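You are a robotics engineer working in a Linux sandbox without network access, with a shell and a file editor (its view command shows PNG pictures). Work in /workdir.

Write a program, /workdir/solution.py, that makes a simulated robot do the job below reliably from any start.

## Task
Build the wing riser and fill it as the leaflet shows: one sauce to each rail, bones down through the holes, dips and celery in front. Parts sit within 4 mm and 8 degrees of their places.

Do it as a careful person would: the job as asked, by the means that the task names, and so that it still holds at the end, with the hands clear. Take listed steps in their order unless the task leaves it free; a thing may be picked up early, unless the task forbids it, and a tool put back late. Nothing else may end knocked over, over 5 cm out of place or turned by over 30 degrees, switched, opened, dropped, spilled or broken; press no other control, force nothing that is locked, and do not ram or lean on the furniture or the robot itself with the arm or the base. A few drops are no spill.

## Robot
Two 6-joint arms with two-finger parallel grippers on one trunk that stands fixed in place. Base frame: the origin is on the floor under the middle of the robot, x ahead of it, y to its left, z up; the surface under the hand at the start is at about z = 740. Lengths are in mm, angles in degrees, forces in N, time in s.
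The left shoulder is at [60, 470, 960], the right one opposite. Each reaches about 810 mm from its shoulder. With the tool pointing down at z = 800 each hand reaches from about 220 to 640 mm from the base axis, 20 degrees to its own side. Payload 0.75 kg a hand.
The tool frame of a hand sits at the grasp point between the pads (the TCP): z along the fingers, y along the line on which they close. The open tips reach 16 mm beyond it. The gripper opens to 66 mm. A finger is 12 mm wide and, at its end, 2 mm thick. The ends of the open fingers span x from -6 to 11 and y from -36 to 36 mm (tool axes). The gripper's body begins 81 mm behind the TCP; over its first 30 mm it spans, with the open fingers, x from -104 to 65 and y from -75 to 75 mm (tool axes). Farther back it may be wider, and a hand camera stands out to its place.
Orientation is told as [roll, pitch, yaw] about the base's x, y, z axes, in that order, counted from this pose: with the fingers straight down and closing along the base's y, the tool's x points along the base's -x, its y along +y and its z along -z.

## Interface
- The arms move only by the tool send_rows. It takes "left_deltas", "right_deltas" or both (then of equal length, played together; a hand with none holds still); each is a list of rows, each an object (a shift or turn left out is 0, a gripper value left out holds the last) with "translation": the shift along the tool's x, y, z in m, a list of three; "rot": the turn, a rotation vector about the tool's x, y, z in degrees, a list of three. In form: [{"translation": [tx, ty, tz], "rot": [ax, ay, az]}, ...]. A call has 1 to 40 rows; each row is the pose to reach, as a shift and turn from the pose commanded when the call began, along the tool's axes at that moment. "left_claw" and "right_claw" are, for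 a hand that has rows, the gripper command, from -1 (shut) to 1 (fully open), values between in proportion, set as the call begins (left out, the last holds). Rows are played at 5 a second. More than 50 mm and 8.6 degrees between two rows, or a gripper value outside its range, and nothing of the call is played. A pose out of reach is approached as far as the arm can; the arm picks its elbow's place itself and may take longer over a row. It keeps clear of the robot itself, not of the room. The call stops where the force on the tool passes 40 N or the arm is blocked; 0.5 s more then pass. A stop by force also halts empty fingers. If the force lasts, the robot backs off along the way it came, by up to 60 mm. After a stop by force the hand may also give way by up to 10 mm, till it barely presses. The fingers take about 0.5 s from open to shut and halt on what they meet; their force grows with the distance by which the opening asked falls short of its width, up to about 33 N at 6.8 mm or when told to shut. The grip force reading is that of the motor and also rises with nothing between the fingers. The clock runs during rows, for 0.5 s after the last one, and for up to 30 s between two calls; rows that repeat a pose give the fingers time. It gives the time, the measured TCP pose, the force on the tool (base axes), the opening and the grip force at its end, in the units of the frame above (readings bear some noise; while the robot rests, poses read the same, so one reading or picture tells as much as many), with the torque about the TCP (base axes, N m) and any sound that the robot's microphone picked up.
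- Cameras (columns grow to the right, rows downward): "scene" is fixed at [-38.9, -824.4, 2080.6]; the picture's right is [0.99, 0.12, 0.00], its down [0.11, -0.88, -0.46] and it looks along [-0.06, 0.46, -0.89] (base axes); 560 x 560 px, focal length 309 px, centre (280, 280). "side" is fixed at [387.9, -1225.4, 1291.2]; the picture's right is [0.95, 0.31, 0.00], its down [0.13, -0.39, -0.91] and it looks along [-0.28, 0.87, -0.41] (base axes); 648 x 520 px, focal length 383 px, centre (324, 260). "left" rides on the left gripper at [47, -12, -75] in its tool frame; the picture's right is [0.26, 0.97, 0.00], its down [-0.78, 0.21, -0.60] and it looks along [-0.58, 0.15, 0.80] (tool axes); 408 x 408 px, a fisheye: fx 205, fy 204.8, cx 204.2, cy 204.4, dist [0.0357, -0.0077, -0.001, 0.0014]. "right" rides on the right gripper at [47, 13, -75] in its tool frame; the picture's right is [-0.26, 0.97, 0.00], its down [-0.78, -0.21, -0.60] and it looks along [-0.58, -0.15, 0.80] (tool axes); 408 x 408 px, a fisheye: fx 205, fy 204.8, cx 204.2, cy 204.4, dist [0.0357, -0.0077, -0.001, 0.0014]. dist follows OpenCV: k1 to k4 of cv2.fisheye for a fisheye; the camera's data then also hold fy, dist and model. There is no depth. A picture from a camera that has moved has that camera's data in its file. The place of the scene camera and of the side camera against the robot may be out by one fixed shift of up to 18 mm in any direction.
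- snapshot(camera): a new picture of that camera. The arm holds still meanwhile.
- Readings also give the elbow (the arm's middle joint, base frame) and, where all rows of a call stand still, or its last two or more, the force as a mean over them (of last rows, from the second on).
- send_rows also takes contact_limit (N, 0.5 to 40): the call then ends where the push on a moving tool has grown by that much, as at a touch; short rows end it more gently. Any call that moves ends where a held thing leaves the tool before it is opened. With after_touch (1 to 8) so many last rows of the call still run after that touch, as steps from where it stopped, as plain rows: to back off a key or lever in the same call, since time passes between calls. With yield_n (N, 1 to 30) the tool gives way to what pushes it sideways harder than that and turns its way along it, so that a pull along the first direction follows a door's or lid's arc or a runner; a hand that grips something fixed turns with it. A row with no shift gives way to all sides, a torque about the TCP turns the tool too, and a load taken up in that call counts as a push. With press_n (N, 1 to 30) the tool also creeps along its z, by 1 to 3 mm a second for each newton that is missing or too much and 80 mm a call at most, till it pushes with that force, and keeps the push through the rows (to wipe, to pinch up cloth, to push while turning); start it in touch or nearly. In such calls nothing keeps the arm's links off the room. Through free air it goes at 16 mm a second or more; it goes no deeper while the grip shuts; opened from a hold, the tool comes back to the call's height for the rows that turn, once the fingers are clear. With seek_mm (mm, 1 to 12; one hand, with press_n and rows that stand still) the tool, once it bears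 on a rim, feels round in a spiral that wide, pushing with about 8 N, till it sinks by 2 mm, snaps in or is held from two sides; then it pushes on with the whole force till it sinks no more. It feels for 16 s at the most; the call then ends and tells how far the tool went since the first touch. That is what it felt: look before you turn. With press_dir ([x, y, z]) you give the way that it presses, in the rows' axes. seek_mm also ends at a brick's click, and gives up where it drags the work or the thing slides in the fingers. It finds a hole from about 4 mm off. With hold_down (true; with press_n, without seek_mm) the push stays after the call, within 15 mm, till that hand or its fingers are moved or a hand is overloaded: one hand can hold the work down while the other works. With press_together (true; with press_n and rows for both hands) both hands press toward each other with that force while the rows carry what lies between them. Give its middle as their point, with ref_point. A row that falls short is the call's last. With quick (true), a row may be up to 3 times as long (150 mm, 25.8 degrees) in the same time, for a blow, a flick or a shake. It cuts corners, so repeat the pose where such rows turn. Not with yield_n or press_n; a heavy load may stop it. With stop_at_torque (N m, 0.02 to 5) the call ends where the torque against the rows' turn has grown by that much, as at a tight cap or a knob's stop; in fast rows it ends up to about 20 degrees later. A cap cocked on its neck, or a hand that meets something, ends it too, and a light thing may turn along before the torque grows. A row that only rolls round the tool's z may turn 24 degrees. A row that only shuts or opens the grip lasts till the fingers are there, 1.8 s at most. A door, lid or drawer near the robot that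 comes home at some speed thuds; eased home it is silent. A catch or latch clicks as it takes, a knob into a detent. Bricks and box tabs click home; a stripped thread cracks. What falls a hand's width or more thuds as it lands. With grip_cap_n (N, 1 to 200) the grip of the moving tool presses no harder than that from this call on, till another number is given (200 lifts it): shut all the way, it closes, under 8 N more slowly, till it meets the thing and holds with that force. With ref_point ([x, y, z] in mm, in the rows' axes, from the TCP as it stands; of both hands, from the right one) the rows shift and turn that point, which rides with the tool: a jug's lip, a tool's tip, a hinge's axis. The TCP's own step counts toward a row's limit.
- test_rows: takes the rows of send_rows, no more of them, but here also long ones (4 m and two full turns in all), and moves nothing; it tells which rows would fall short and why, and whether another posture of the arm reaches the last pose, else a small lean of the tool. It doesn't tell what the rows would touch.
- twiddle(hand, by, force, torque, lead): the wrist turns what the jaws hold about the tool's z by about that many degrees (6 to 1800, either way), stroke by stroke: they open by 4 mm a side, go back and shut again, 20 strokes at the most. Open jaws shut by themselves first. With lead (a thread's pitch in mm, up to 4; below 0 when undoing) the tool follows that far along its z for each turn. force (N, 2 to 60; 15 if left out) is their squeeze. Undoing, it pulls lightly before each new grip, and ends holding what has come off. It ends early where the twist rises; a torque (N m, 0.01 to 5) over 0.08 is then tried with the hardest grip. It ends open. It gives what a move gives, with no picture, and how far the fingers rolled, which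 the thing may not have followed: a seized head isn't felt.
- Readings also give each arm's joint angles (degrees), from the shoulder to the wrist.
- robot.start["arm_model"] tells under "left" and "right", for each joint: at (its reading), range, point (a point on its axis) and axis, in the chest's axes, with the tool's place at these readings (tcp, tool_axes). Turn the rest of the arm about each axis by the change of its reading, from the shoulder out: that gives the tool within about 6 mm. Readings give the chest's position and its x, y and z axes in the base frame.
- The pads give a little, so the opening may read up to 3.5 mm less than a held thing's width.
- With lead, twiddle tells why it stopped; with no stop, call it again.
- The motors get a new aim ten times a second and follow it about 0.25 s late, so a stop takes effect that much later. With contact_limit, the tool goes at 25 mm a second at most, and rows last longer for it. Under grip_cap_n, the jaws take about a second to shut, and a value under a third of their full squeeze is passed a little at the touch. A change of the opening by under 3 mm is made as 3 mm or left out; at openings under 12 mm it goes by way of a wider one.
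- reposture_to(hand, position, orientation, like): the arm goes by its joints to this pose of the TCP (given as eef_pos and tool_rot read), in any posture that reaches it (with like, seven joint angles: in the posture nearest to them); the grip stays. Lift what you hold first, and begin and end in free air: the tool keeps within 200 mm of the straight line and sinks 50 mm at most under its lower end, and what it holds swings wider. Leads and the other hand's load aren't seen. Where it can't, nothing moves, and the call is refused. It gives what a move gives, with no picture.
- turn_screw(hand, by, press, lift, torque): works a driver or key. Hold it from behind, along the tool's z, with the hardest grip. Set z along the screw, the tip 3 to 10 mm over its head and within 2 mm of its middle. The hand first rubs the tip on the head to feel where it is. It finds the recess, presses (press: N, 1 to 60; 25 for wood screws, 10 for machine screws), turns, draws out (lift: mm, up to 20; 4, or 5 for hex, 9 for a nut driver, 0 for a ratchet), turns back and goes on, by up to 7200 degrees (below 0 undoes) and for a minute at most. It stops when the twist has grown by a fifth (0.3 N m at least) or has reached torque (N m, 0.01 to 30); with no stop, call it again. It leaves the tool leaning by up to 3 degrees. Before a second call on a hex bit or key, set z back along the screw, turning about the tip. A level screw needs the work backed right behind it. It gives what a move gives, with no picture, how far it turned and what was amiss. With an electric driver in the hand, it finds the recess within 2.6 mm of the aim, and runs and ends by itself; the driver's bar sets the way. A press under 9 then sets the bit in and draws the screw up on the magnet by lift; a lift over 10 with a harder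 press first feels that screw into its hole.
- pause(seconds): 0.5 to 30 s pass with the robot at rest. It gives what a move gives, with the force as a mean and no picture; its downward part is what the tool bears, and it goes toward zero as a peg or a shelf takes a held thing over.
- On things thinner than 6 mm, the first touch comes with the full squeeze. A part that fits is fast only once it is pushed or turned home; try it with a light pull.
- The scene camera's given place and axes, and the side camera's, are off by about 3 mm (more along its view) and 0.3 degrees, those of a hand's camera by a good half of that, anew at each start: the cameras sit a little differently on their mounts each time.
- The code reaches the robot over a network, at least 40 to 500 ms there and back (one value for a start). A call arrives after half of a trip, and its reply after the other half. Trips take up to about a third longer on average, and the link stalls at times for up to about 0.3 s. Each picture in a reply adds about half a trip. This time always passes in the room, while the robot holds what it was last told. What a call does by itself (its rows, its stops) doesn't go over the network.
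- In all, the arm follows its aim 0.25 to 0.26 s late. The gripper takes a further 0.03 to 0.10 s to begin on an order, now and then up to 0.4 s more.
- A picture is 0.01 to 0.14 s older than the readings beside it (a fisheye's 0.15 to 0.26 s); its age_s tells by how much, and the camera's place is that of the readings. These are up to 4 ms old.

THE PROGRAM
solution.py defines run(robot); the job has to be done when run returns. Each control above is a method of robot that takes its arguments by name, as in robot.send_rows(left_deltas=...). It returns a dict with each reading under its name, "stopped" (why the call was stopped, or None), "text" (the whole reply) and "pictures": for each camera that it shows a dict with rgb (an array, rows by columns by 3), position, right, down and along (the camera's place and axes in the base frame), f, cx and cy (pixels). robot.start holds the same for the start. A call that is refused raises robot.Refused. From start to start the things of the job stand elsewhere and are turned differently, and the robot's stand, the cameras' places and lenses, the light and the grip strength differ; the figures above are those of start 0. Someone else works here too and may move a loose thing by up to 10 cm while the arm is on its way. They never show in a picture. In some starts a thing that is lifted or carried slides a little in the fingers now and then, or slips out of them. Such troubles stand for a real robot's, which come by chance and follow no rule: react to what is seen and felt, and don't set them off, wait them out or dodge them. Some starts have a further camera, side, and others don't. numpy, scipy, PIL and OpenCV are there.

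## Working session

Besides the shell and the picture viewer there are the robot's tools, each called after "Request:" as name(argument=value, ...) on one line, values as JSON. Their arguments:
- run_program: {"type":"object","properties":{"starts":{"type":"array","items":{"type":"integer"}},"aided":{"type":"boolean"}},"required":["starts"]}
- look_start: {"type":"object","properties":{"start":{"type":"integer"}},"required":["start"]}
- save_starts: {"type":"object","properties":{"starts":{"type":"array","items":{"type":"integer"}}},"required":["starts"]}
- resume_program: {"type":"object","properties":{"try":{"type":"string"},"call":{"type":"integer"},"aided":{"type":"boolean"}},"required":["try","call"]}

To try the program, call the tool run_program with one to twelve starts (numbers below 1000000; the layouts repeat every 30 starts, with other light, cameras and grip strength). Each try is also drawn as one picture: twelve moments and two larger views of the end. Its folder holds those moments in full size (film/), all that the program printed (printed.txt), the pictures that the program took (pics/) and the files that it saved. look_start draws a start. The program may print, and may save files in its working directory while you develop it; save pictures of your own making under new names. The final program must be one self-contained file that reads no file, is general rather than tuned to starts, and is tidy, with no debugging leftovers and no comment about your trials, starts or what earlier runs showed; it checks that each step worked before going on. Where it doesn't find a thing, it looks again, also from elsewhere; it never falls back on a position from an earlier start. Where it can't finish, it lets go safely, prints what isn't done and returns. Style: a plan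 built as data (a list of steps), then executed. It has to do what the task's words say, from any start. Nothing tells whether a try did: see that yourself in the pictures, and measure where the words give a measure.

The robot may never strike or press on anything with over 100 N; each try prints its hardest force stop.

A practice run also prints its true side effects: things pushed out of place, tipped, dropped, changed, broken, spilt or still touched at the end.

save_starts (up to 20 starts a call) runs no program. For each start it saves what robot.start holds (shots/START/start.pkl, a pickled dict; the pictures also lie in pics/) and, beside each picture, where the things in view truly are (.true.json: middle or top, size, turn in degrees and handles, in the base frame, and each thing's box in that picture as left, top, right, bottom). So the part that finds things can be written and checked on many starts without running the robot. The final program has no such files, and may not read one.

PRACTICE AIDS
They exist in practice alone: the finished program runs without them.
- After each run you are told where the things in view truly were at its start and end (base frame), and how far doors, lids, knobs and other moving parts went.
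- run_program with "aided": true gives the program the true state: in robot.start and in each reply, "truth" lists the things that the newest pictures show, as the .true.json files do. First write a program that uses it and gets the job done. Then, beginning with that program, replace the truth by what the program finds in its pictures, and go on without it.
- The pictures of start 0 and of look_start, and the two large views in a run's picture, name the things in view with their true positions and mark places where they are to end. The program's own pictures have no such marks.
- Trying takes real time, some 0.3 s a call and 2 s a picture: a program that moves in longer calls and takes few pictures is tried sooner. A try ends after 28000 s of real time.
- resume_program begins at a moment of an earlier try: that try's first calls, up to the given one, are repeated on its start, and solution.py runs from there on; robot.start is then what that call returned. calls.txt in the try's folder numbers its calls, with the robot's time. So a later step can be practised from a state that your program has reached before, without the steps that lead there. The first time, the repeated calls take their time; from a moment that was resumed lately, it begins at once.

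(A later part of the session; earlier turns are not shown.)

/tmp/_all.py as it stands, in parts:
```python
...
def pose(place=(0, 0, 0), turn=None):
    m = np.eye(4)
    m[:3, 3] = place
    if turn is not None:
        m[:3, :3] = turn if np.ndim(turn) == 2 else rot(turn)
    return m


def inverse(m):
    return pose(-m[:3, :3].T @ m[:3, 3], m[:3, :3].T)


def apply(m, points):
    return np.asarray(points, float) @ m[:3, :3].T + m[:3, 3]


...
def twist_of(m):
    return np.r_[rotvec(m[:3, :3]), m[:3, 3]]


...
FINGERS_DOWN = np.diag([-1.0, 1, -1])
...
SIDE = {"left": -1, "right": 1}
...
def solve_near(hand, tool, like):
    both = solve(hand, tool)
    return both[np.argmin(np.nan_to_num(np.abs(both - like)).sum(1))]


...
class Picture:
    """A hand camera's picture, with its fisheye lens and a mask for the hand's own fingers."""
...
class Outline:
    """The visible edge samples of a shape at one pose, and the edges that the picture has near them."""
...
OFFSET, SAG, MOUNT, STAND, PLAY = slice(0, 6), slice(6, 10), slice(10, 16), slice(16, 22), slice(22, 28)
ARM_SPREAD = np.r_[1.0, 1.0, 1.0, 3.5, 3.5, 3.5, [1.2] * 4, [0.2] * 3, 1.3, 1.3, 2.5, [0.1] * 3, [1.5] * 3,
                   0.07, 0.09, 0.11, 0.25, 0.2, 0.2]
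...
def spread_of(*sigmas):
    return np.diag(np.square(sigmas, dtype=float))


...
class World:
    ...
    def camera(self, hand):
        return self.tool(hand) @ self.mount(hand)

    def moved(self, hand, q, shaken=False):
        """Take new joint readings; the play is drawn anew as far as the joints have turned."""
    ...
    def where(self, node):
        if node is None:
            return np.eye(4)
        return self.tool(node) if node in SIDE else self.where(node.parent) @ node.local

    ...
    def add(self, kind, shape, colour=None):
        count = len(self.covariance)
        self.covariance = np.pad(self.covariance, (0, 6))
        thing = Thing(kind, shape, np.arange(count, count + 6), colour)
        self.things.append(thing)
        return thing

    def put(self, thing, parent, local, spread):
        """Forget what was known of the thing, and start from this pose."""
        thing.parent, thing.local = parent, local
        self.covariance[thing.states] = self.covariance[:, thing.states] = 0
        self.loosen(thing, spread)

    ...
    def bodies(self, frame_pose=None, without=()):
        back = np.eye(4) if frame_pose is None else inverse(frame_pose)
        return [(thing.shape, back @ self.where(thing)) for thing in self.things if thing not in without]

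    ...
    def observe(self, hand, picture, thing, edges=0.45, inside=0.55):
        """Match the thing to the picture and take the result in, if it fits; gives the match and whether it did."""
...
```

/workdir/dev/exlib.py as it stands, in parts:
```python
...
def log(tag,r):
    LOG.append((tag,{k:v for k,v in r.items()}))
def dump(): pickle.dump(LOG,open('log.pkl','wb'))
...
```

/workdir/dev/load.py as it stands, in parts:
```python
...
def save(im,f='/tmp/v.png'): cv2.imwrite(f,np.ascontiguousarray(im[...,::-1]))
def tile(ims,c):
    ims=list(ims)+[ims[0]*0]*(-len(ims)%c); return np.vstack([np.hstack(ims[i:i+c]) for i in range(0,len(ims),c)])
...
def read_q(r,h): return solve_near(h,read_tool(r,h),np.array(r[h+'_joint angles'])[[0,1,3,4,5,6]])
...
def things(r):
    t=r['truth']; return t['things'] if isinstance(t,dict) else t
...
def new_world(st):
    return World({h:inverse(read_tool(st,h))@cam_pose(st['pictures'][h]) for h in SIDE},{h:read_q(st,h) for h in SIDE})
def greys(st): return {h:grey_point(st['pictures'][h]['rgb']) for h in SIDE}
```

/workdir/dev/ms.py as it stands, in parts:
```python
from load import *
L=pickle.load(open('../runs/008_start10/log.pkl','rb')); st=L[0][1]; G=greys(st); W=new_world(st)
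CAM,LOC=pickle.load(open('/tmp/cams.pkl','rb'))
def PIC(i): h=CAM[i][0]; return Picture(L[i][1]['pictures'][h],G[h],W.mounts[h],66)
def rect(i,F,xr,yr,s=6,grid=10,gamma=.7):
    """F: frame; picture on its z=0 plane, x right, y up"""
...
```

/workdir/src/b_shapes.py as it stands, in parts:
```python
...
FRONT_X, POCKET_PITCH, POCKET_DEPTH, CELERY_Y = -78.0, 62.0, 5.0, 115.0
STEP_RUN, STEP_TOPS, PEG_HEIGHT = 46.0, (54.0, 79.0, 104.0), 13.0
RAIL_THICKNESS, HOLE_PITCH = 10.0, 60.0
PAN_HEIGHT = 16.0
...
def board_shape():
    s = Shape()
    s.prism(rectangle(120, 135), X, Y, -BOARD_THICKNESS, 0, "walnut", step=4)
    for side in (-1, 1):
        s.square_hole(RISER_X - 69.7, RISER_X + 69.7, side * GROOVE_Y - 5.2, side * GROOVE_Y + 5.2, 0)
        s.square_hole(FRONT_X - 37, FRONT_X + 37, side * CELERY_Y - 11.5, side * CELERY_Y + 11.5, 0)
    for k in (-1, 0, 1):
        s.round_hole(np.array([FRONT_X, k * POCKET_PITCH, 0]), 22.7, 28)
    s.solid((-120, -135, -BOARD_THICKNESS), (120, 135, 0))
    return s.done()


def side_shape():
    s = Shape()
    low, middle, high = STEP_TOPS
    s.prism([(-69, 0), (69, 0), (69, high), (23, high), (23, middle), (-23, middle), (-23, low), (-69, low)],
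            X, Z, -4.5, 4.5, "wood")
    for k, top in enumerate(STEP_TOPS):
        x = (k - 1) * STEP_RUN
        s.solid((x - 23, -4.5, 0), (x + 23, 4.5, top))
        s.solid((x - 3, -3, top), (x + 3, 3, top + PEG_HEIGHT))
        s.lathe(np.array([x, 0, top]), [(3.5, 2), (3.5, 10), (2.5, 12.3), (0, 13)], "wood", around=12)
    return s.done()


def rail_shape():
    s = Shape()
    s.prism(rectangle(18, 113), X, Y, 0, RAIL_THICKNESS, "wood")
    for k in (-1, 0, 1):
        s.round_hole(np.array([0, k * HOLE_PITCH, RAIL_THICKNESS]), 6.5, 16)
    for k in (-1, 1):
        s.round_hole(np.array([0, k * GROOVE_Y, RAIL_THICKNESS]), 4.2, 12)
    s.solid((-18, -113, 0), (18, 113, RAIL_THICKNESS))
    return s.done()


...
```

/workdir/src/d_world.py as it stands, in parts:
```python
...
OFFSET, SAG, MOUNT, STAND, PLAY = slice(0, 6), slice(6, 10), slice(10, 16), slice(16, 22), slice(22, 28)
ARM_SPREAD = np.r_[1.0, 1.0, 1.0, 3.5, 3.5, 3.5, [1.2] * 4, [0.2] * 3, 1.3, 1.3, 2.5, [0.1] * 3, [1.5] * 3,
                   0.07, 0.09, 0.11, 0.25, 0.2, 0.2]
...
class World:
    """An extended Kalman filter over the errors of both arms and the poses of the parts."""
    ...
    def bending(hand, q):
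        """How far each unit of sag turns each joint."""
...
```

View /tmp/v.png

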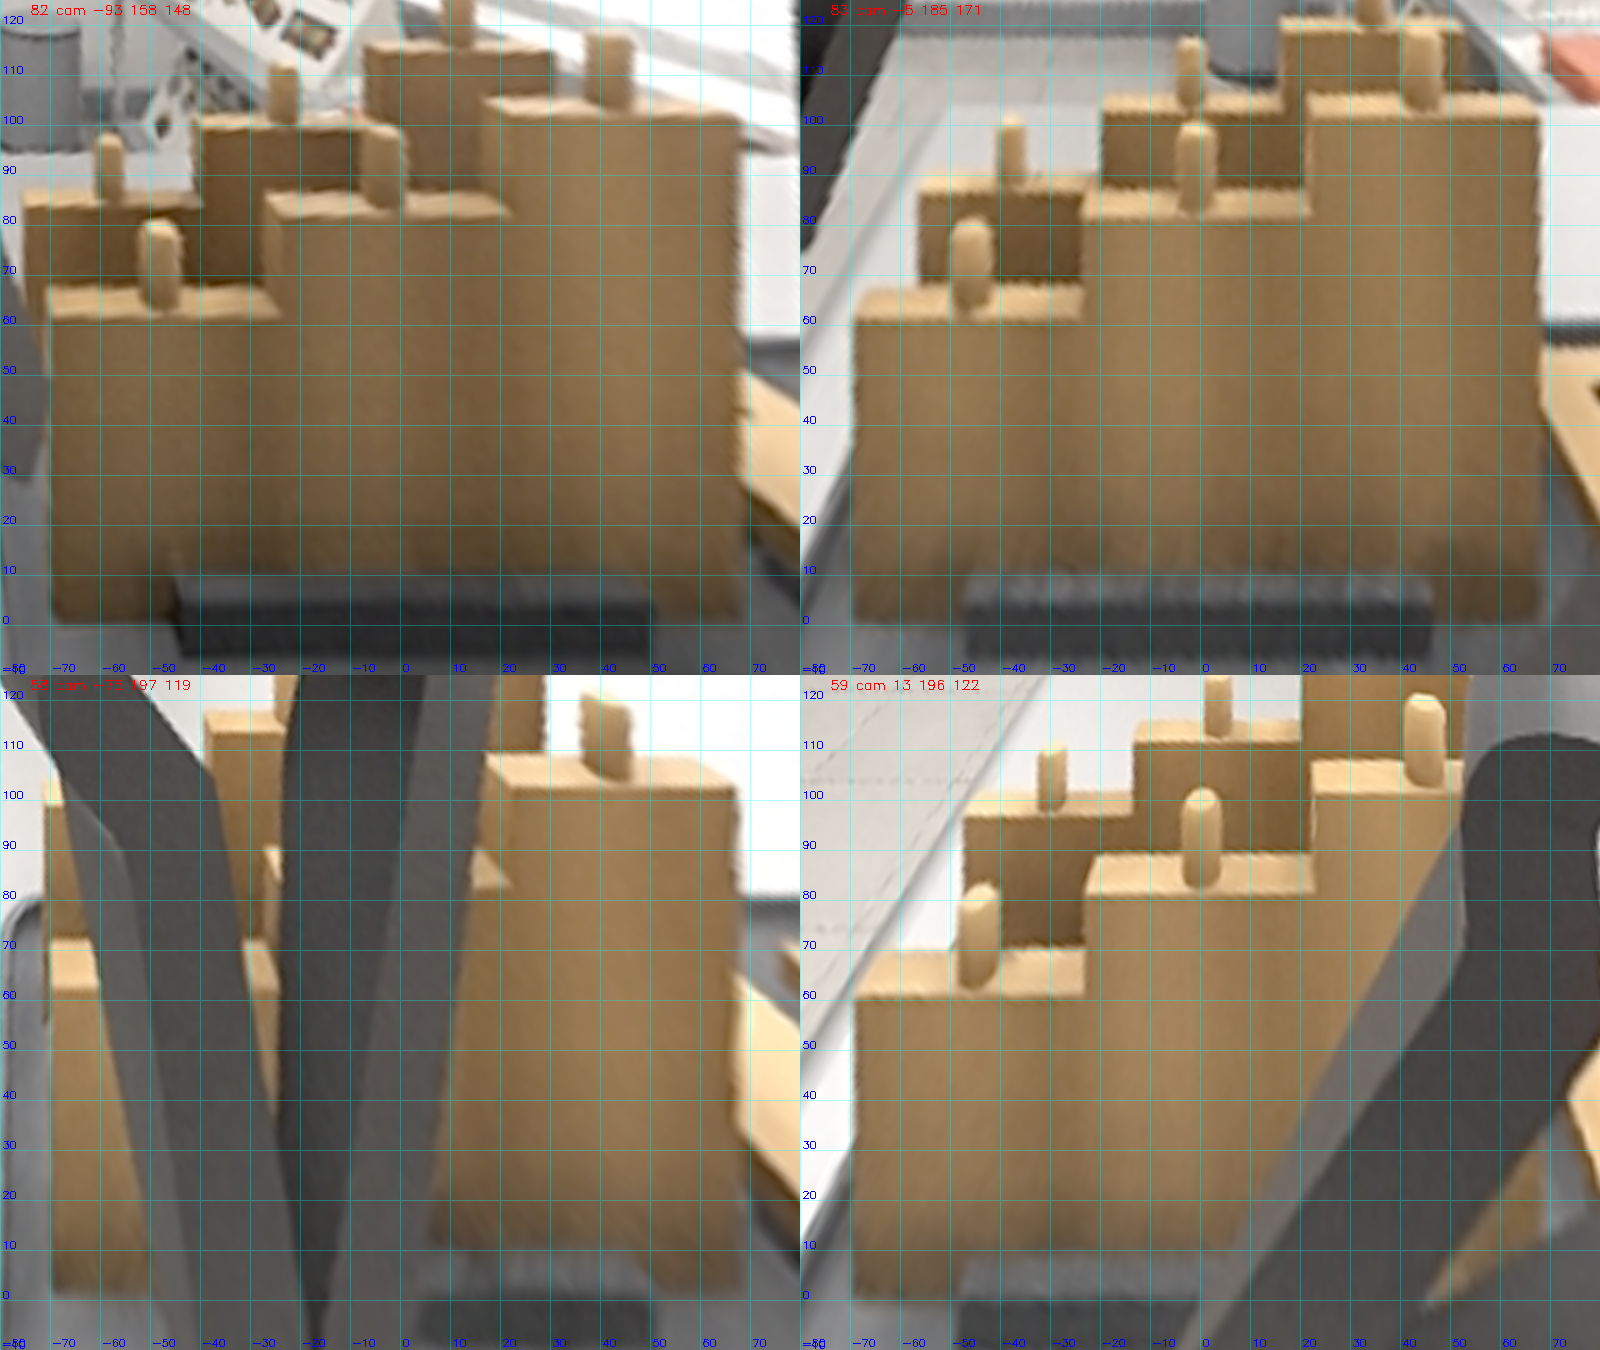

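```bash
cd /workdir/dev; python3 -c "
from ms import *
F=pose((576,315,762),np.c_[Y,-X,Z])
a=[rect(i,F,(-125,125),(-25,25),6) for i in (63,68,66)]
F=pose((415,268,760),np.c_[Y,-X,Z])
b=np.hstack([rect(i,F,(-100,25),(-80,0),6,gamma=1) for i in (57,62)])
save(np.vstack(a+[b]))"
```

```text
(no output)
```

View /tmp/v.png

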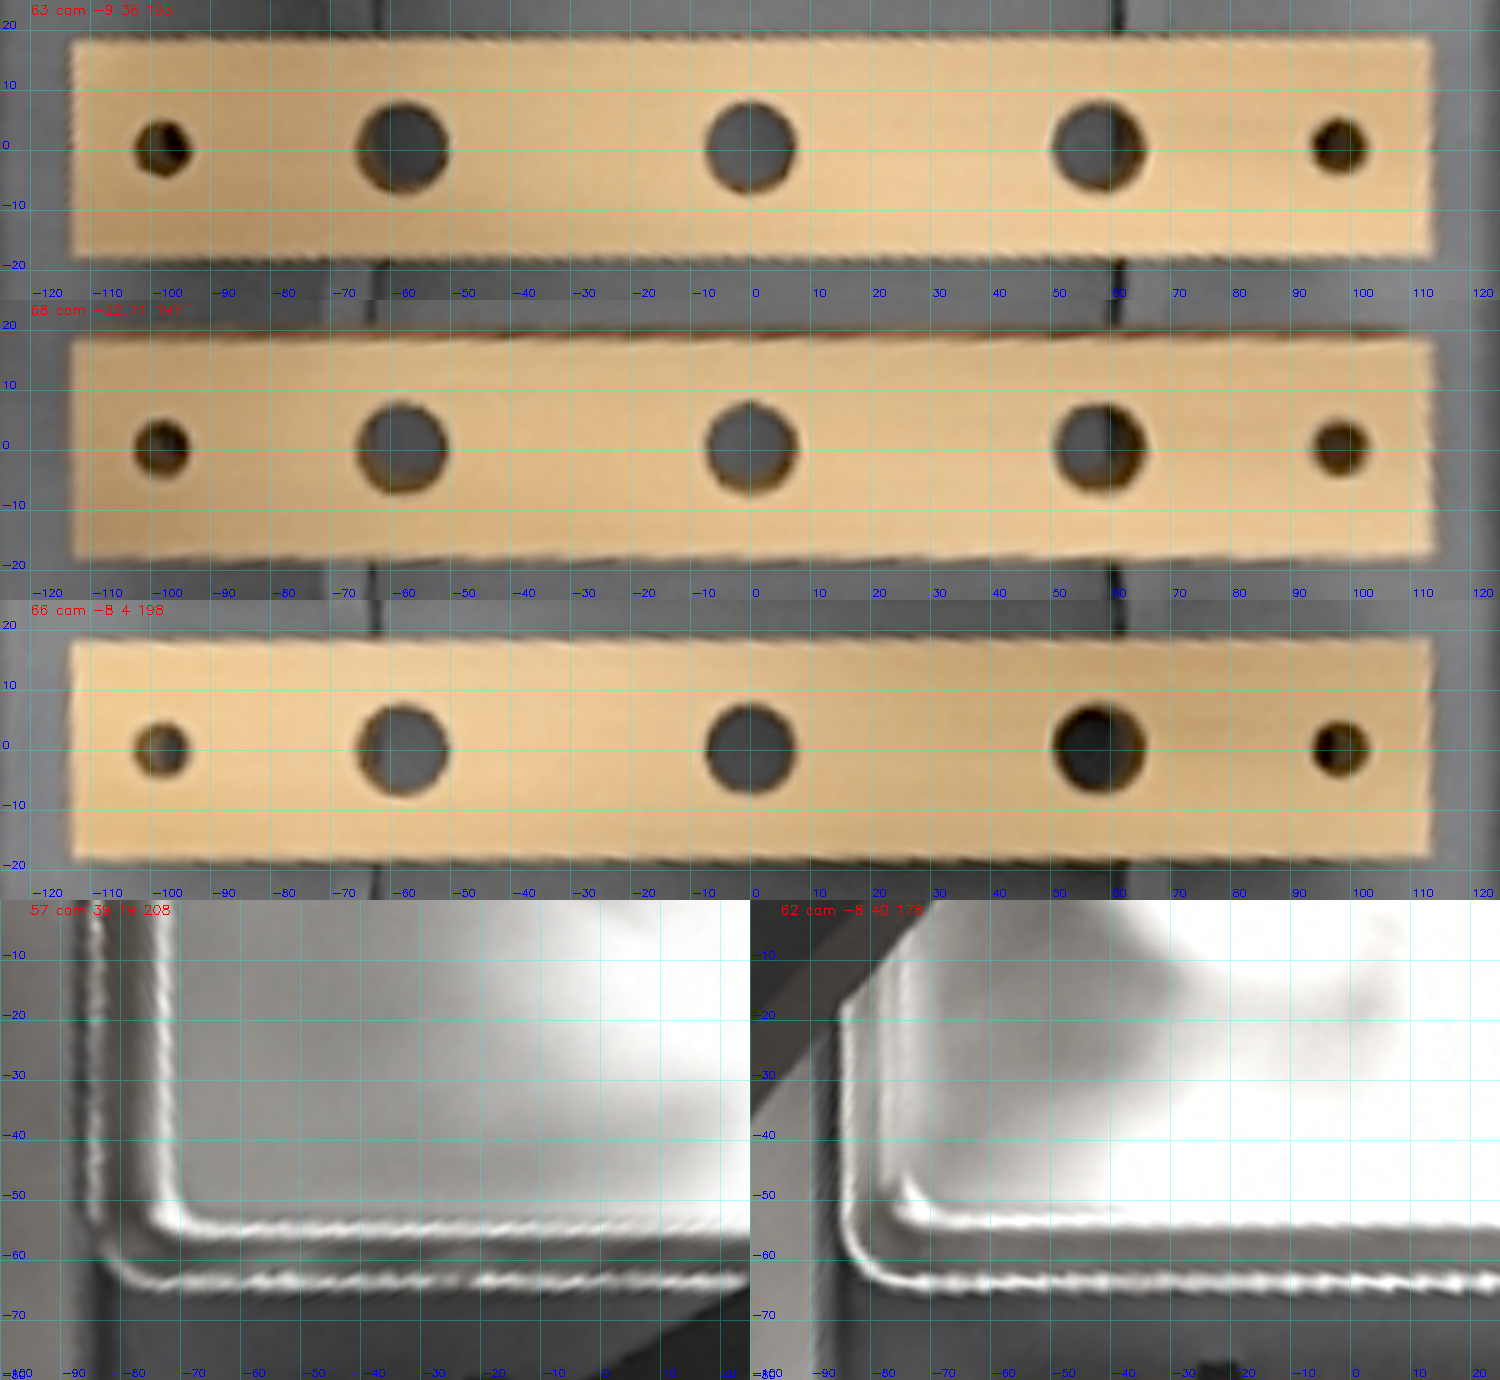

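```bash
cd /workdir; python3 - <<'E'
s=open('src/b_shapes.py').read()
s=s.replace("46.0, (54.0, 79.0, 104.0), 13.0","46.0, (61.0, 81.0, 101.0), 16.0").replace("10.0, 60.0","10.0, 58.0")
s=s.replace("[(3.5, 2), (3.5, 10), (2.5, 12.3), (0, 13)]","[(4, 2), (4, 12.5), (2.8, 15), (0, 16)]").replace("6.5, 16)","7.7, 16)").replace("4.2, 12)","4.75, 12)")
open('src/b_shapes.py','w').write(s)
E
cd dev; cat > t5.py <<'E'
from load import *
L=pickle.load(open('../runs/008_start10/log.pkl','rb')); st=L[0][1]
ARM_SPREAD[PLAY]*=0.3
W=new_world(st); G=greys(st)
for t in things(st):
    if 'board' in t['name']:
        B=W.add('board',board_shape()); W.put(B,None,pose([*t['centre'][:2],760],Z*(t['yaw']+90)),spread_of(.02,.02,.3,.3,.3,3))
    if 'rail' in t['name']:
        R=W.add('rail',rail_shape()); W.put(R,None,pose([*t['centre'][:2],752],Z*(t['yaw']+90)),spread_of(.02,.02,.3,.3,.3,.1))
    if 'side' in t['name']:
        R=W.add('side',side_shape()); W.put(R,None,pose([*t['centre'][:2],744],Z*(t['yaw']+90)),spread_of(.2,.02,.3,.5,.5,2))
PICS={i:Picture(r['pictures'][h],G[h],W.mounts[h],66) for i,(h,r) in enumerate(L) if h in SIDE}
for rep in range(2):
  out={}; RES={}
  for i,pic in PICS.items():
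    h,r=L[i]
    W.moved(h,read_q(r,h))
    res=[W.observe(h,pic,t) for t in W.things]
    out[i]=(h,W.camera(h),pic,[ok for m,ok in res])
    for t,(m,ok) in zip(W.things,res):
        if ok and rep:
            C=W.camera(h); o=Outline(pic,t.shape,inverse(C)@W.where(t),W.bodies(C,[t]),np.eye(6)*.01)
            sh=o.strength/(1+(o.offset/2)**2); b=sh.argmax(1); ar=np.arange(o.count); g=(sh[ar,b]>.3)&(o.gain>.7)
            for k,off,gain in zip(o.index[g],o.offset[ar,b][g],o.gain[g]): RES.setdefault(t.kind,[]).append((k,off/gain))
for t in W.things: print(t.kind,twist_of(t.local))
print(W.errors)
for kind,v in RES.items():
    sh=[t for t in W.things if t.kind==kind][0].shape; v=np.array(v); k=v[:,0].astype(int); groups={}
    for kk,r in zip(k,v[:,1]):
        a,b,p=sh.first[kk],sh.second[kk],sh.points[kk]
        if np.abs(a).max()>.999 and np.abs(b).max()>.999: key=tuple(np.round(p*(np.abs(a)+np.abs(b)>.5),0).astype(int))+(tuple(np.round(a+b).astype(int)),)
        else: key=('round',bool(sh.rim[kk]),int(abs(p[1])//30) if sh.rim[kk] else int(np.round((a+b)[2]*1.5)))
        groups.setdefault(key,[]).append(r)
    print(kind,'; '.join('%s %d %.2f'%(str(key).replace('np.int64','').replace('(','').replace(')','').replace(' ',''),len(r),np.median(r)) for key,r in sorted(groups.items(),key=str) if len(r)>40))
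pickle.dump(({i:(h,C) for i,(h,C,p,_) in out.items()},[t.local for t in W.things]),open('/tmp/cams.pkl','wb'))
E
python3 t5.py
```

```text
board [  0.01   0.01   0.09 512.21   9.69 759.78]
side [  0.02   0.     0.14 418.56 427.13 744.44]
side [ -0.12  -0.     0.11 418.67 382.85 744.76]
rail [  0.01  -0.     0.09 519.85 314.99 752.03]
rail [  0.01   0.     0.1  575.99 315.08 752.04]
rail [ -0.01   0.02   0.02 632.14 315.16 751.92]
{'left': array([-1.31,  0.33,  0.5 ,  3.66,  1.2 ,  2.26,  0.27, -0.25, -0.08,  0.06, -0.  ,  0.13,  0.08,  0.11,  2.83, -1.4 , -0.28, -0.74,  0.01,  4.4 ,  2.37,  0.32, -0.  ,
       -0.  ,  0.  , -0.  ,  0.  ,  0.  ]), 'right': array([ 0.37, -0.02,  0.28, -1.11, -1.49,  3.05,  0.13,  0.07, -0.06,  0.  ,  0.04, -0.14, -0.09,  0.56,  1.64, -4.68, -0.09, -0.22,  0.  , -2.59,  0.08,  0.51, -0.  ,
       -0.  , -0.  ,  0.  , -0.  ,  0.  ])}
side 'round',False,0 165 -0.03; 'round',False,1 94 -0.09; -69,-4,0,-1,-1,0 154 -0.08; -69,0,61,-1,0,1 53 0.11; -69,4,0,-1,1,0 86 -0.03; 0,-4,0,0,-1,-1 412 -0.67; 0,-4,101,0,-1,1 136 -0.05; 0,-4,61,0,-1,1 161 -0.07; 0,-4,81,0,-1,1 186 -0.01; 0,4,0,0,1,-1 306 -0.26; 0,4,101,0,1,1 239 -0.06; 0,4,61,0,1,1 237 -0.09; 0,4,81,0,1,1 268 -0.05; 23,4,0,-1,1,0 64 -0.36; 69,-4,0,1,-1,0 129 -0.11; 69,4,0,1,1,0 172 -0.16
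board 'round',True,0 301 0.00; 'round',True,1 307 0.05; 'round',True,2 308 -0.00; -101,0,0,1,0,1 58 -0.09; -115,0,0,1,0,1 156 -0.31; -120,0,-20,-1,0,-1 189 -0.04; -120,0,0,-1,0,1 888 -0.01; -30,0,0,1,0,1 74 0.10; -41,0,0,-1,0,1 209 -0.12; -55,0,0,-1,0,1 48 -0.12; 0,-103,0,0,1,1 609 -0.17; 0,-104,0,0,-1,1 351 -0.14; 0,-126,0,0,1,1 233 -0.09; 0,-135,-20,0,-1,-1 616 -0.05; 0,-135,0,0,-1,1 486 0.02; 0,-93,0,0,-1,1 580 -0.15; 0,103,0,0,-1,1 441 -0.28; 0,104,0,0,1,1 240 -0.17; 0,126,0,0,-1,1 303 -0.14; 0,135,-20,0,1,-1 478 -0.15; 0,135,0,0,1,1 496 -0.05; 0,93,0,0,1,1 464 -0.13; 120,0,0,1,0,1 558 -0.03
rail 'round',True,0 342 0.04; 'round',True,1 340 0.07; 'round',True,2 347 0.01; 'round',True,3 389 0.14; -18,0,0,-1,0,-1 1680 -0.16; -18,0,10,-1,0,1 400 0.08; -5,0,10,1,0,1 54 0.05; -8,0,10,1,0,1 89 -0.05; 0,-113,0,0,-1,-1 178 -0.15; 0,-113,10,0,-1,1 231 0.09; 0,113,10,0,1,1 284 0.15; 18,0,0,1,0,-1 241 -0.42; 18,0,10,1,0,1 1650 -0.00; 5,0,10,-1,0,1 82 0.29; 8,0,10,-1,0,1 109 0.16
```

```bash
cd /workdir; sed -i 's/\[0.1\] \* 3, \[1.5\] \* 3,/0.4, 0.4, 0.1, [2.5] * 3,/' src/d_world.py; sed -i 's/(61.0, 81.0, 101.0), 16.0/(61.6, 81.6, 101.6), 15.4/; s/(4, 12.5), (2.8, 15), (0, 16)/(4, 12), (2.8, 14.4), (0, 15.4)/; s/GROOVE_Y - 5.2, side \* GROOVE_Y + 5.2/GROOVE_Y - 5.35, side * GROOVE_Y + 5.35/; s/FRONT_X - 37, FRONT_X + 37, side \* CELERY_Y - 11.5, side \* CELERY_Y + 11.5/FRONT_X - 37.2, FRONT_X + 37.2, side * CELERY_Y - 11.65, side * CELERY_Y + 11.65/' src/b_shapes.py; cd dev; python3 t5.py >/dev/null; python3 -c "
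from ms import *
B=LOC[0]
print({i:apply(inverse(B),CAM[i][1][:3,3]).round().tolist() for i in list(range(2,14))+list(range(45,57))})
ims=[]
for i in range(14,45):
    im=cv2.resize(np.ascontiguousarray(PIC(i).rgb[::-1,::-1]),(204,204),interpolation=cv2.INTER_AREA); cv2.putText(im,str(i),(3,14),0,.5,(255,255,0),1); ims.append(im)
save(tile(ims,8))"
```

```text
{2: [-42.0, -63.0, 161.0], 3: [-135.0, -103.0, 169.0], 4: [-47.0, -18.0, 176.0], 5: [19.0, -63.0, 184.0], 6: [-16.0, -93.0, 176.0], 7: [-55.0, -72.0, 205.0], 8: [-105.0, -164.0, 192.0], 9: [-131.0, -231.0, 181.0], 10: [-107.0, -157.0, 156.0], 11: [-90.0, -116.0, 171.0], 12: [-152.0, -148.0, 188.0], 13: [-24.0, -206.0, 175.0], 45: [27.0, 40.0, 189.0], 46: [-65.0, 44.0, 196.0], 47: [-25.0, 180.0, 178.0], 48: [-30.0, 46.0, 189.0], 49: [-97.0, 70.0, 183.0], 50: [-15.0, 96.0, 199.0], 51: [-143.0, 128.0, 196.0], 52: [-103.0, 135.0, 185.0], 53: [-63.0, 153.0, 195.0], 54: [-154.0, 110.0, 173.0], 55: [-81.0, 182.0, 181.0], 56: [-57.0, 190.0, 224.0]}
```

View /tmp/v.png

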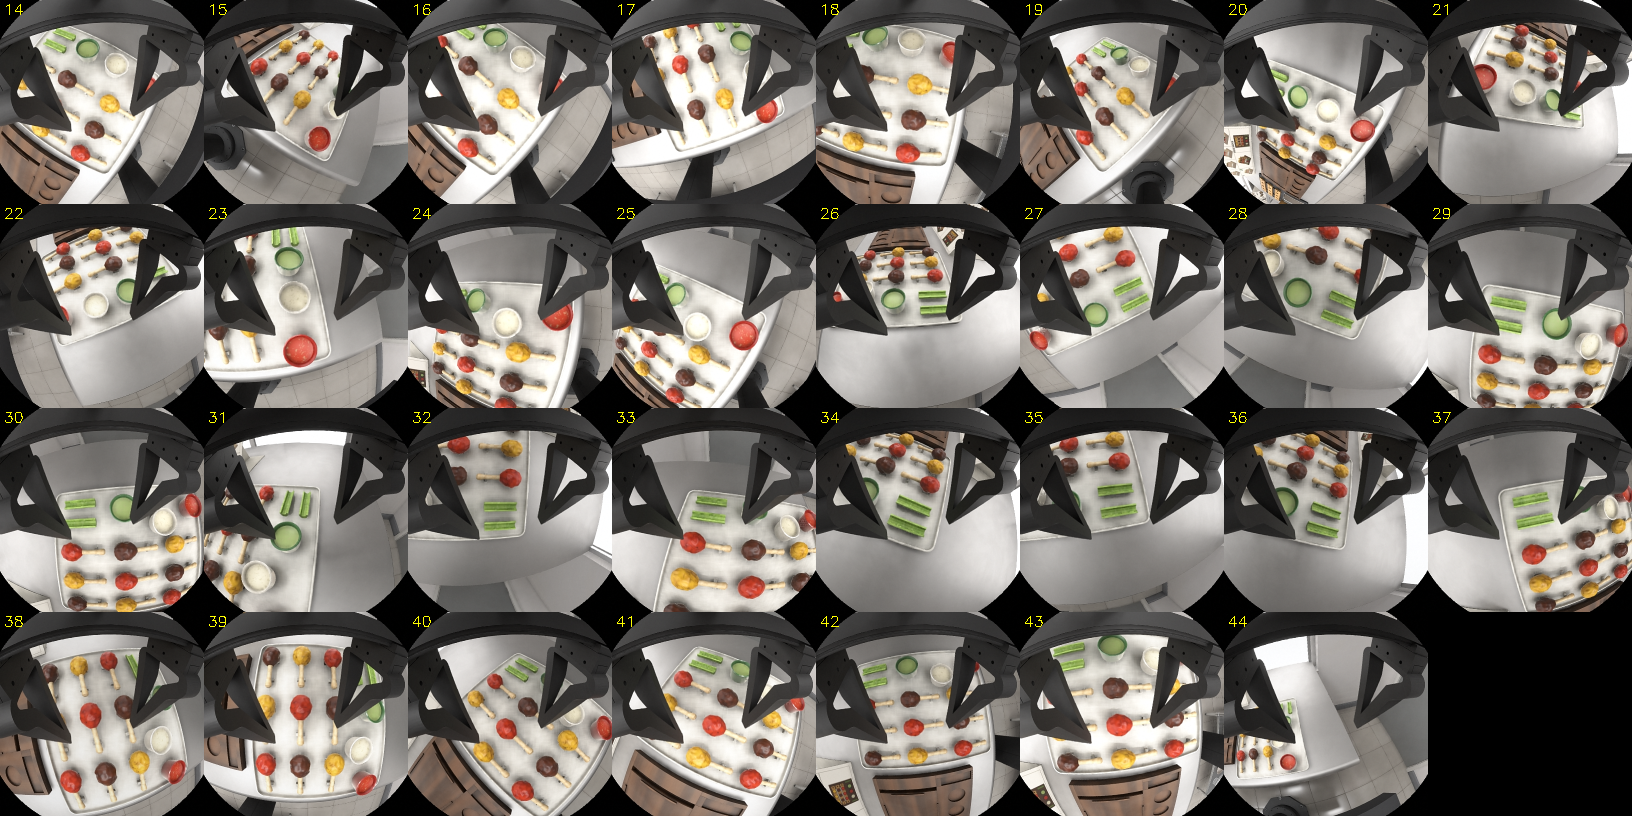

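```bash
cd /workdir/dev; python3 -c "
from ms import *
print({i:CAM[i][1][:3,3].round().tolist() for i in range(14,44)})
def at(c,yaw=-0.5): return pose(c,rot(Z*yaw))
a=[rect(i,at(c),(-50,50),(-25,25),6,gamma=1) for i,c in ((39,(492,-238,760)),(38,(492,-238,760)),(16,(392,-297,760)),(18,(392,-237,760)))]
b=[rect(i,at(c)@pose((0,0,0),np.c_[X,Z,-Y]),(-50,50),(-25,25),6,gamma=1) for i,c in ((26,(592,-299,760)),(21,(492,-298,760)),(25,(392,-297,760)),(15,(392,-297,760)))]
save(tile(a+b,2))"
```

```text
{14: [437.0, -278.0, 964.0], 15: [312.0, -281.0, 952.0], 16: [416.0, -276.0, 944.0], 17: [420.0, -285.0, 962.0], 18: [430.0, -259.0, 929.0], 19: [327.0, -257.0, 953.0], 20: [421.0, -449.0, 960.0], 21: [378.0, -454.0, 936.0], 22: [457.0, -429.0, 957.0], 23: [405.0, -352.0, 921.0], 24: [383.0, -342.0, 931.0], 25: [395.0, -365.0, 947.0], 26: [542.0, -493.0, 942.0], 27: [544.0, -329.0, 965.0], 28: [544.0, -365.0, 946.0], 29: [557.0, -375.0, 933.0], 30: [531.0, -334.0, 947.0], 31: [456.0, -416.0, 923.0], 32: [555.0, -322.0, 949.0], 33: [574.0, -259.0, 923.0], 34: [576.0, -439.0, 920.0], 35: [564.0, -410.0, 933.0], 36: [515.0, -432.0, 930.0], 37: [617.0, -351.0, 935.0], 38: [484.0, -236.0, 926.0], 39: [490.0, -239.0, 928.0], 40: [464.0, -231.0, 945.0], 41: [507.0, -206.0, 935.0], 42: [499.0, -245.0, 972.0], 43: [523.0, -261.0, 925.0]}
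```

View /tmp/v.png

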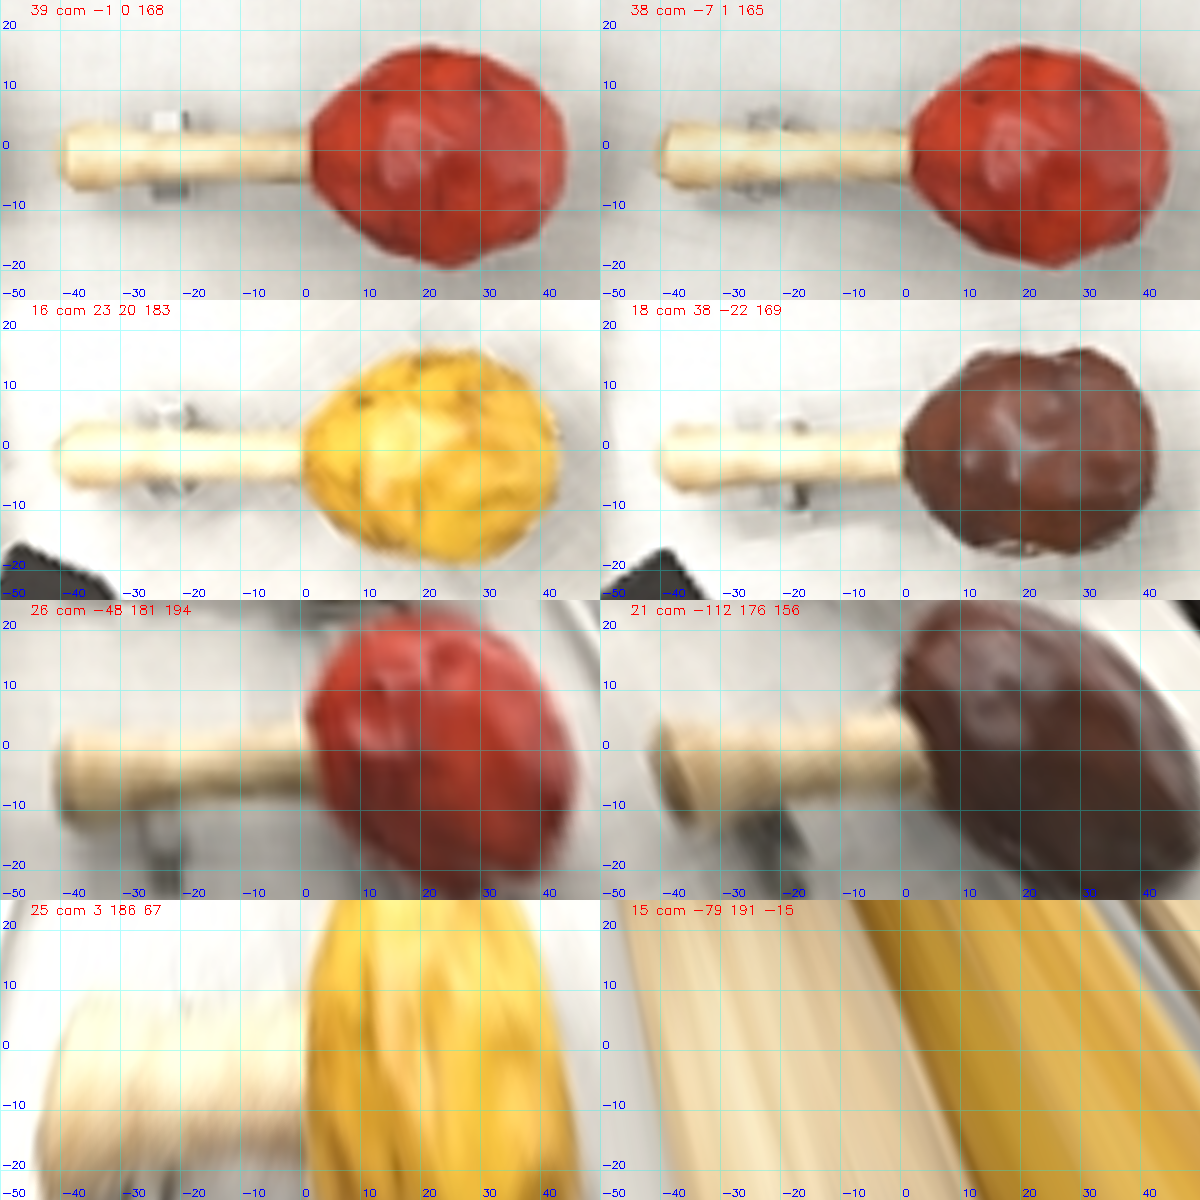

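```bash
cd /workdir/dev; python3 -c "
from ms import *
def at(c,yaw=-0.5): return pose(c,rot(Z*yaw))
a=[rect(i,at((470,-385,774)),(-100,100),(-40,40),4,gamma=1) for i in (23,20,21,26)]
b=[rect(i,at((615,-385,754)),(-50,50),(-40,40),4,gamma=1) for i in (34,35,36,26)]
c=[cv2.resize(PIC(i).rgb[::-1,::-1][y:y+100,x:x+100],(400,400),interpolation=cv2.INTER_CUBIC) for i,x,y in ((21,60,100),(21,190,130),(26,105,140),(36,150,170))]
save(np.vstack([tile(a,2),np.hstack(b),np.hstack(c)]))"
```

```text
(no output)
```

View /tmp/v.png

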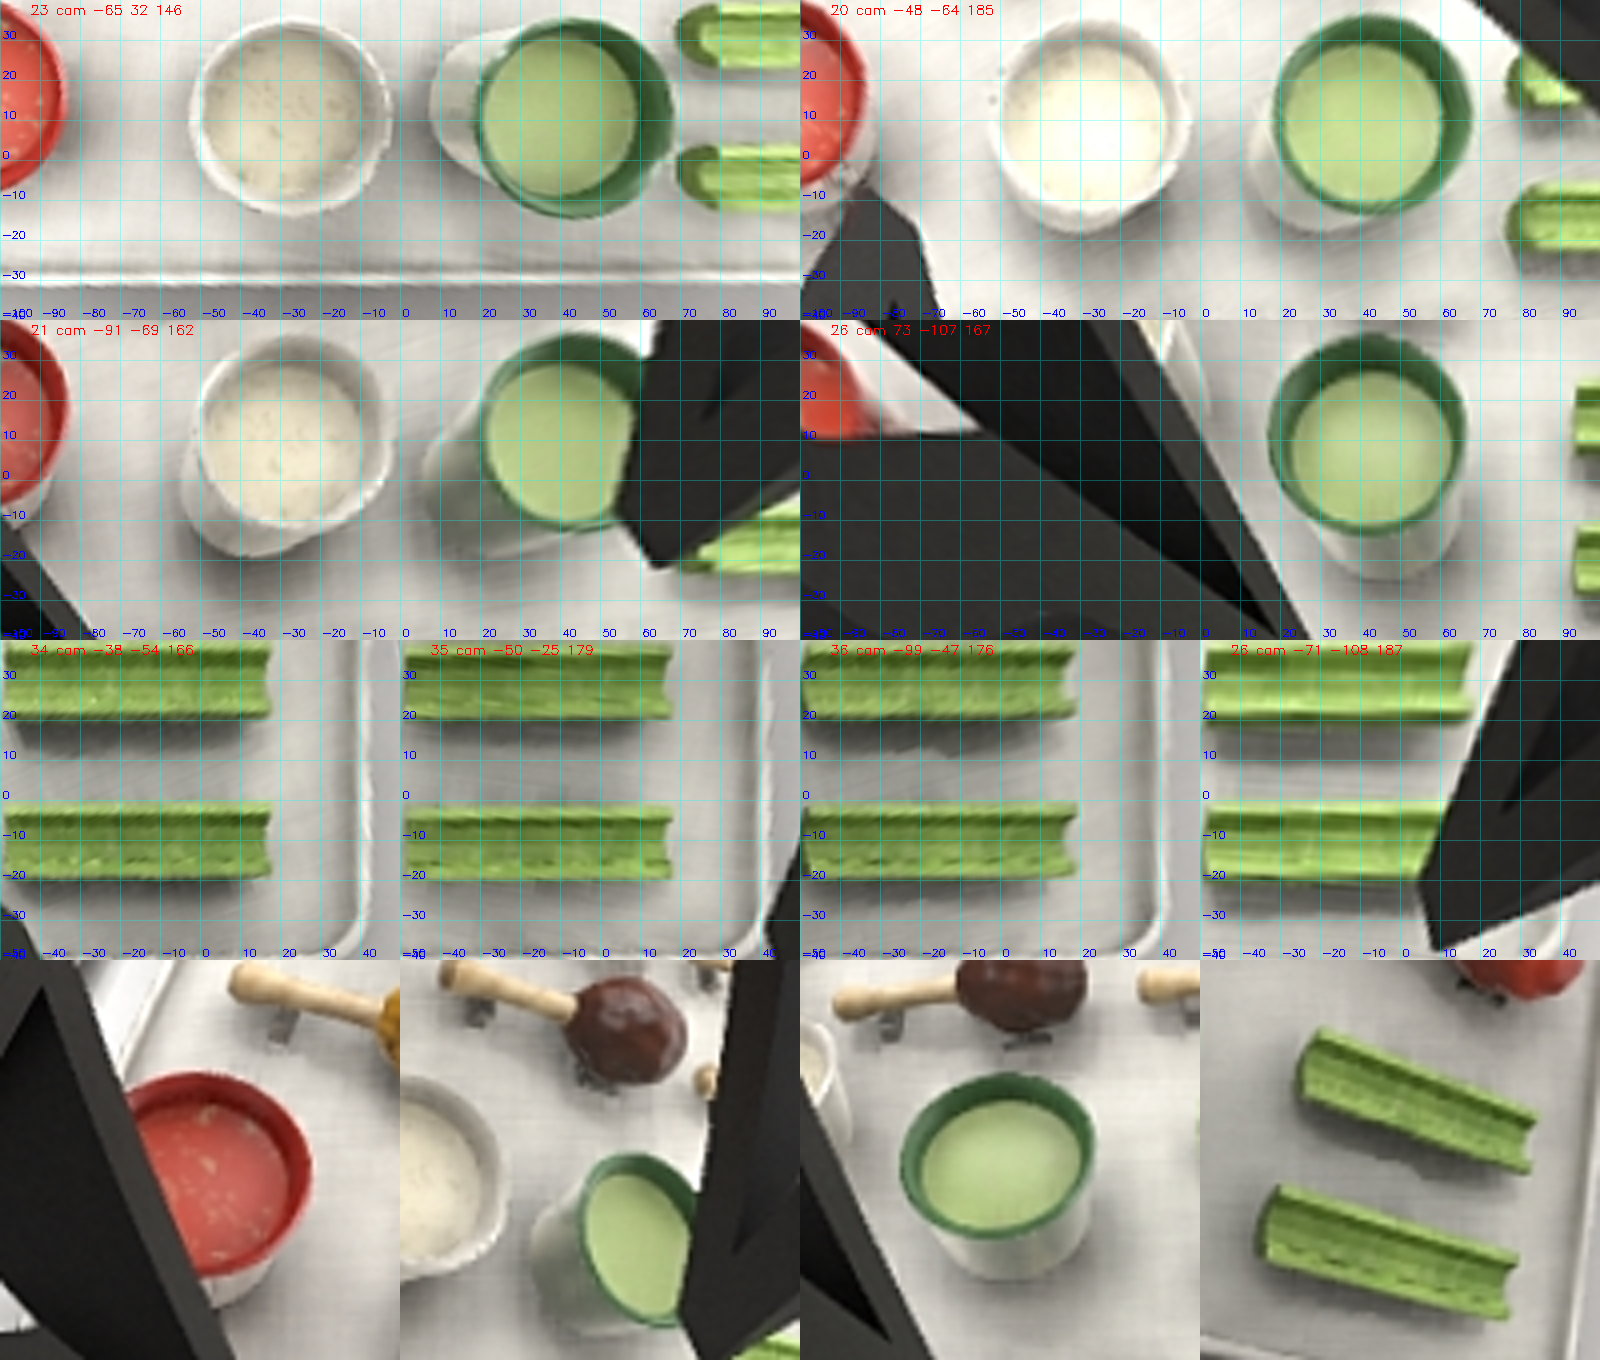

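```bash
cd /workdir
cd dev; cat ex3.py | head -40; cat > t6.py <<'E'
from load import *
for f in ['008_start10','006_start0','006_start3','006_start27']:
  L=pickle.load(open(f'../runs/{f}/log.pkl','rb'))
  for h in SIDE:
    rows=[]
    for t,r in L[1:]:
        if t!=h or 'cmd' not in r: continue
        p,rpy=r['cmd']; q=read_q(r,h); c=solve_near(h,pose(p,Rotation.from_euler('xyz',rpy,degrees=True).as_matrix()@FINGERS_DOWN),q)
        rows.append(np.r_[q-c,World.bending(h,q).sum(1)])
    R=np.array(rows); s=''
    for j in range(6):
        A=np.c_[R[:,6+j],np.ones(len(R))]; x=np.linalg.lstsq(A,R[:,j],rcond=None)[0]; s+=' | %.2f %.2f sd %.2f'%(*x,(R[:,j]-A@x).std())
    print(f,h,s)
print(R[:,6:].min(0),R[:,6:].max(0))
E
python3 t6.py
```

```text
def run(robot):
    log('start',robot.start)
    def go(h,p,rpy):
        try:
            r=robot.reposture_to(hand=h,position=list(map(float,p)),orientation=list(map(float,rpy)))
        except robot.Refused as e:
            print('refused',h,p,rpy); return
        s=robot.snapshot(camera=h); LOG.append((h,{**r,**s,'cmd':(p,rpy)}))
    rng=np.random.default_rng(1)
    tr={t['name']:t for t in robot.start['truth']} if isinstance(robot.start['truth'],list) else {t['name']:t for t in robot.start['truth']['things']}
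    B=np.array(tr['wing riser board']['centre'])+[0,0,12]
    for h in ['right','left']:
        o='left' if h=='right' else 'right'
        robot.reposture_to(hand=o,position=[330,-470*SG[o],1000],orientation=[0,0,0])
        n=0
        while n<26:
            d=rng.uniform(170,300); az=rng.uniform(-180,180); el=rng.uniform(0,50)
            cam=B+d*(Rz(az)@Ry(el))[:,2]
            p,R=look(h,cam,B+rng.normal(0,15,3),rng.uniform(-100,100))
            q=ik(h,p,R)
            if q is None or q[1]>62 or p[2]<835 or abs(q[5])>160 or abs(q[3])>120 or q[4]>115 or q[4]<15 or p[0]>620 or R[2,2]>-.4: continue
            if (p+R@[-104,0,-81])[2]<840 or (p+R@[65,0,-81])[2]<840 or (p+R@[-104,0,-81])[0]>680: continue
            go(h,p,R2rpy(R)); n+=1
    dump()
008_start10 left  | 0.00 -0.02 sd 0.19 | 0.59 -0.25 sd 0.21 | -0.57 1.08 sd 0.40 | 0.50 0.03 sd 0.19 | 0.56 0.01 sd 0.24 | 0.00 0.02 sd 0.26
008_start10 right  | 0.00 0.10 sd 0.17 | 0.36 -0.05 sd 0.24 | 1.63 -0.99 sd 0.35 | 0.50 0.02 sd 0.19 | 0.38 -0.02 sd 0.24 | 0.00 0.03 sd 0.25
006_start0 left  | 0.00 -0.02 sd 0.17 | -4.50 6.15 sd 0.72 | 2.73 -2.29 sd 0.56 | 0.90 0.24 sd 0.34 | 0.40 -0.12 sd 0.20 | 0.00 -0.10 sd 0.48
006_start0 right  | 0.00 0.05 sd 0.22 | -3.66 5.22 sd 0.71 | 4.78 -4.82 sd 0.58 | 0.98 0.10 sd 0.29 | 0.50 0.01 sd 0.28 | 0.00 0.20 sd 0.40
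006_start3 left  | 0.00 -0.02 sd 0.25 | -5.68 7.48 sd 0.68 | 3.17 -2.93 sd 0.51 | 0.78 0.05 sd 0.30 | 0.27 0.01 sd 0.24 | 0.00 0.02 sd 0.42
006_start3 right  | 0.00 0.04 sd 0.24 | -3.40 5.08 sd 0.75 | 4.34 -4.33 sd 0.56 | 0.96 0.12 sd 0.34 | 0.28 0.01 sd 0.32 | 0.00 0.13 sd 0.48
006_start27 left  | 0.00 -0.02 sd 0.19 | -2.89 4.48 sd 0.78 | 3.43 -3.18 sd 0.57 | 1.12 0.27 sd 0.32 | 0.12 -0.01 sd 0.26 | 0.00 -0.03 sd 0.42
006_start27 right  | 0.00 0.03 sd 0.19 | -3.36 4.94 sd 0.73 | 4.14 -4.15 sd 0.53 | 0.87 0.04 sd 0.26 | 0.20 0.05 sd 0.28 | 0.00 0.11 sd 0.50
[ 0.    0.85  0.98 -0.68 -0.4   0.  ] [0.   1.2  1.21 0.48 0.47 0.  ]
```

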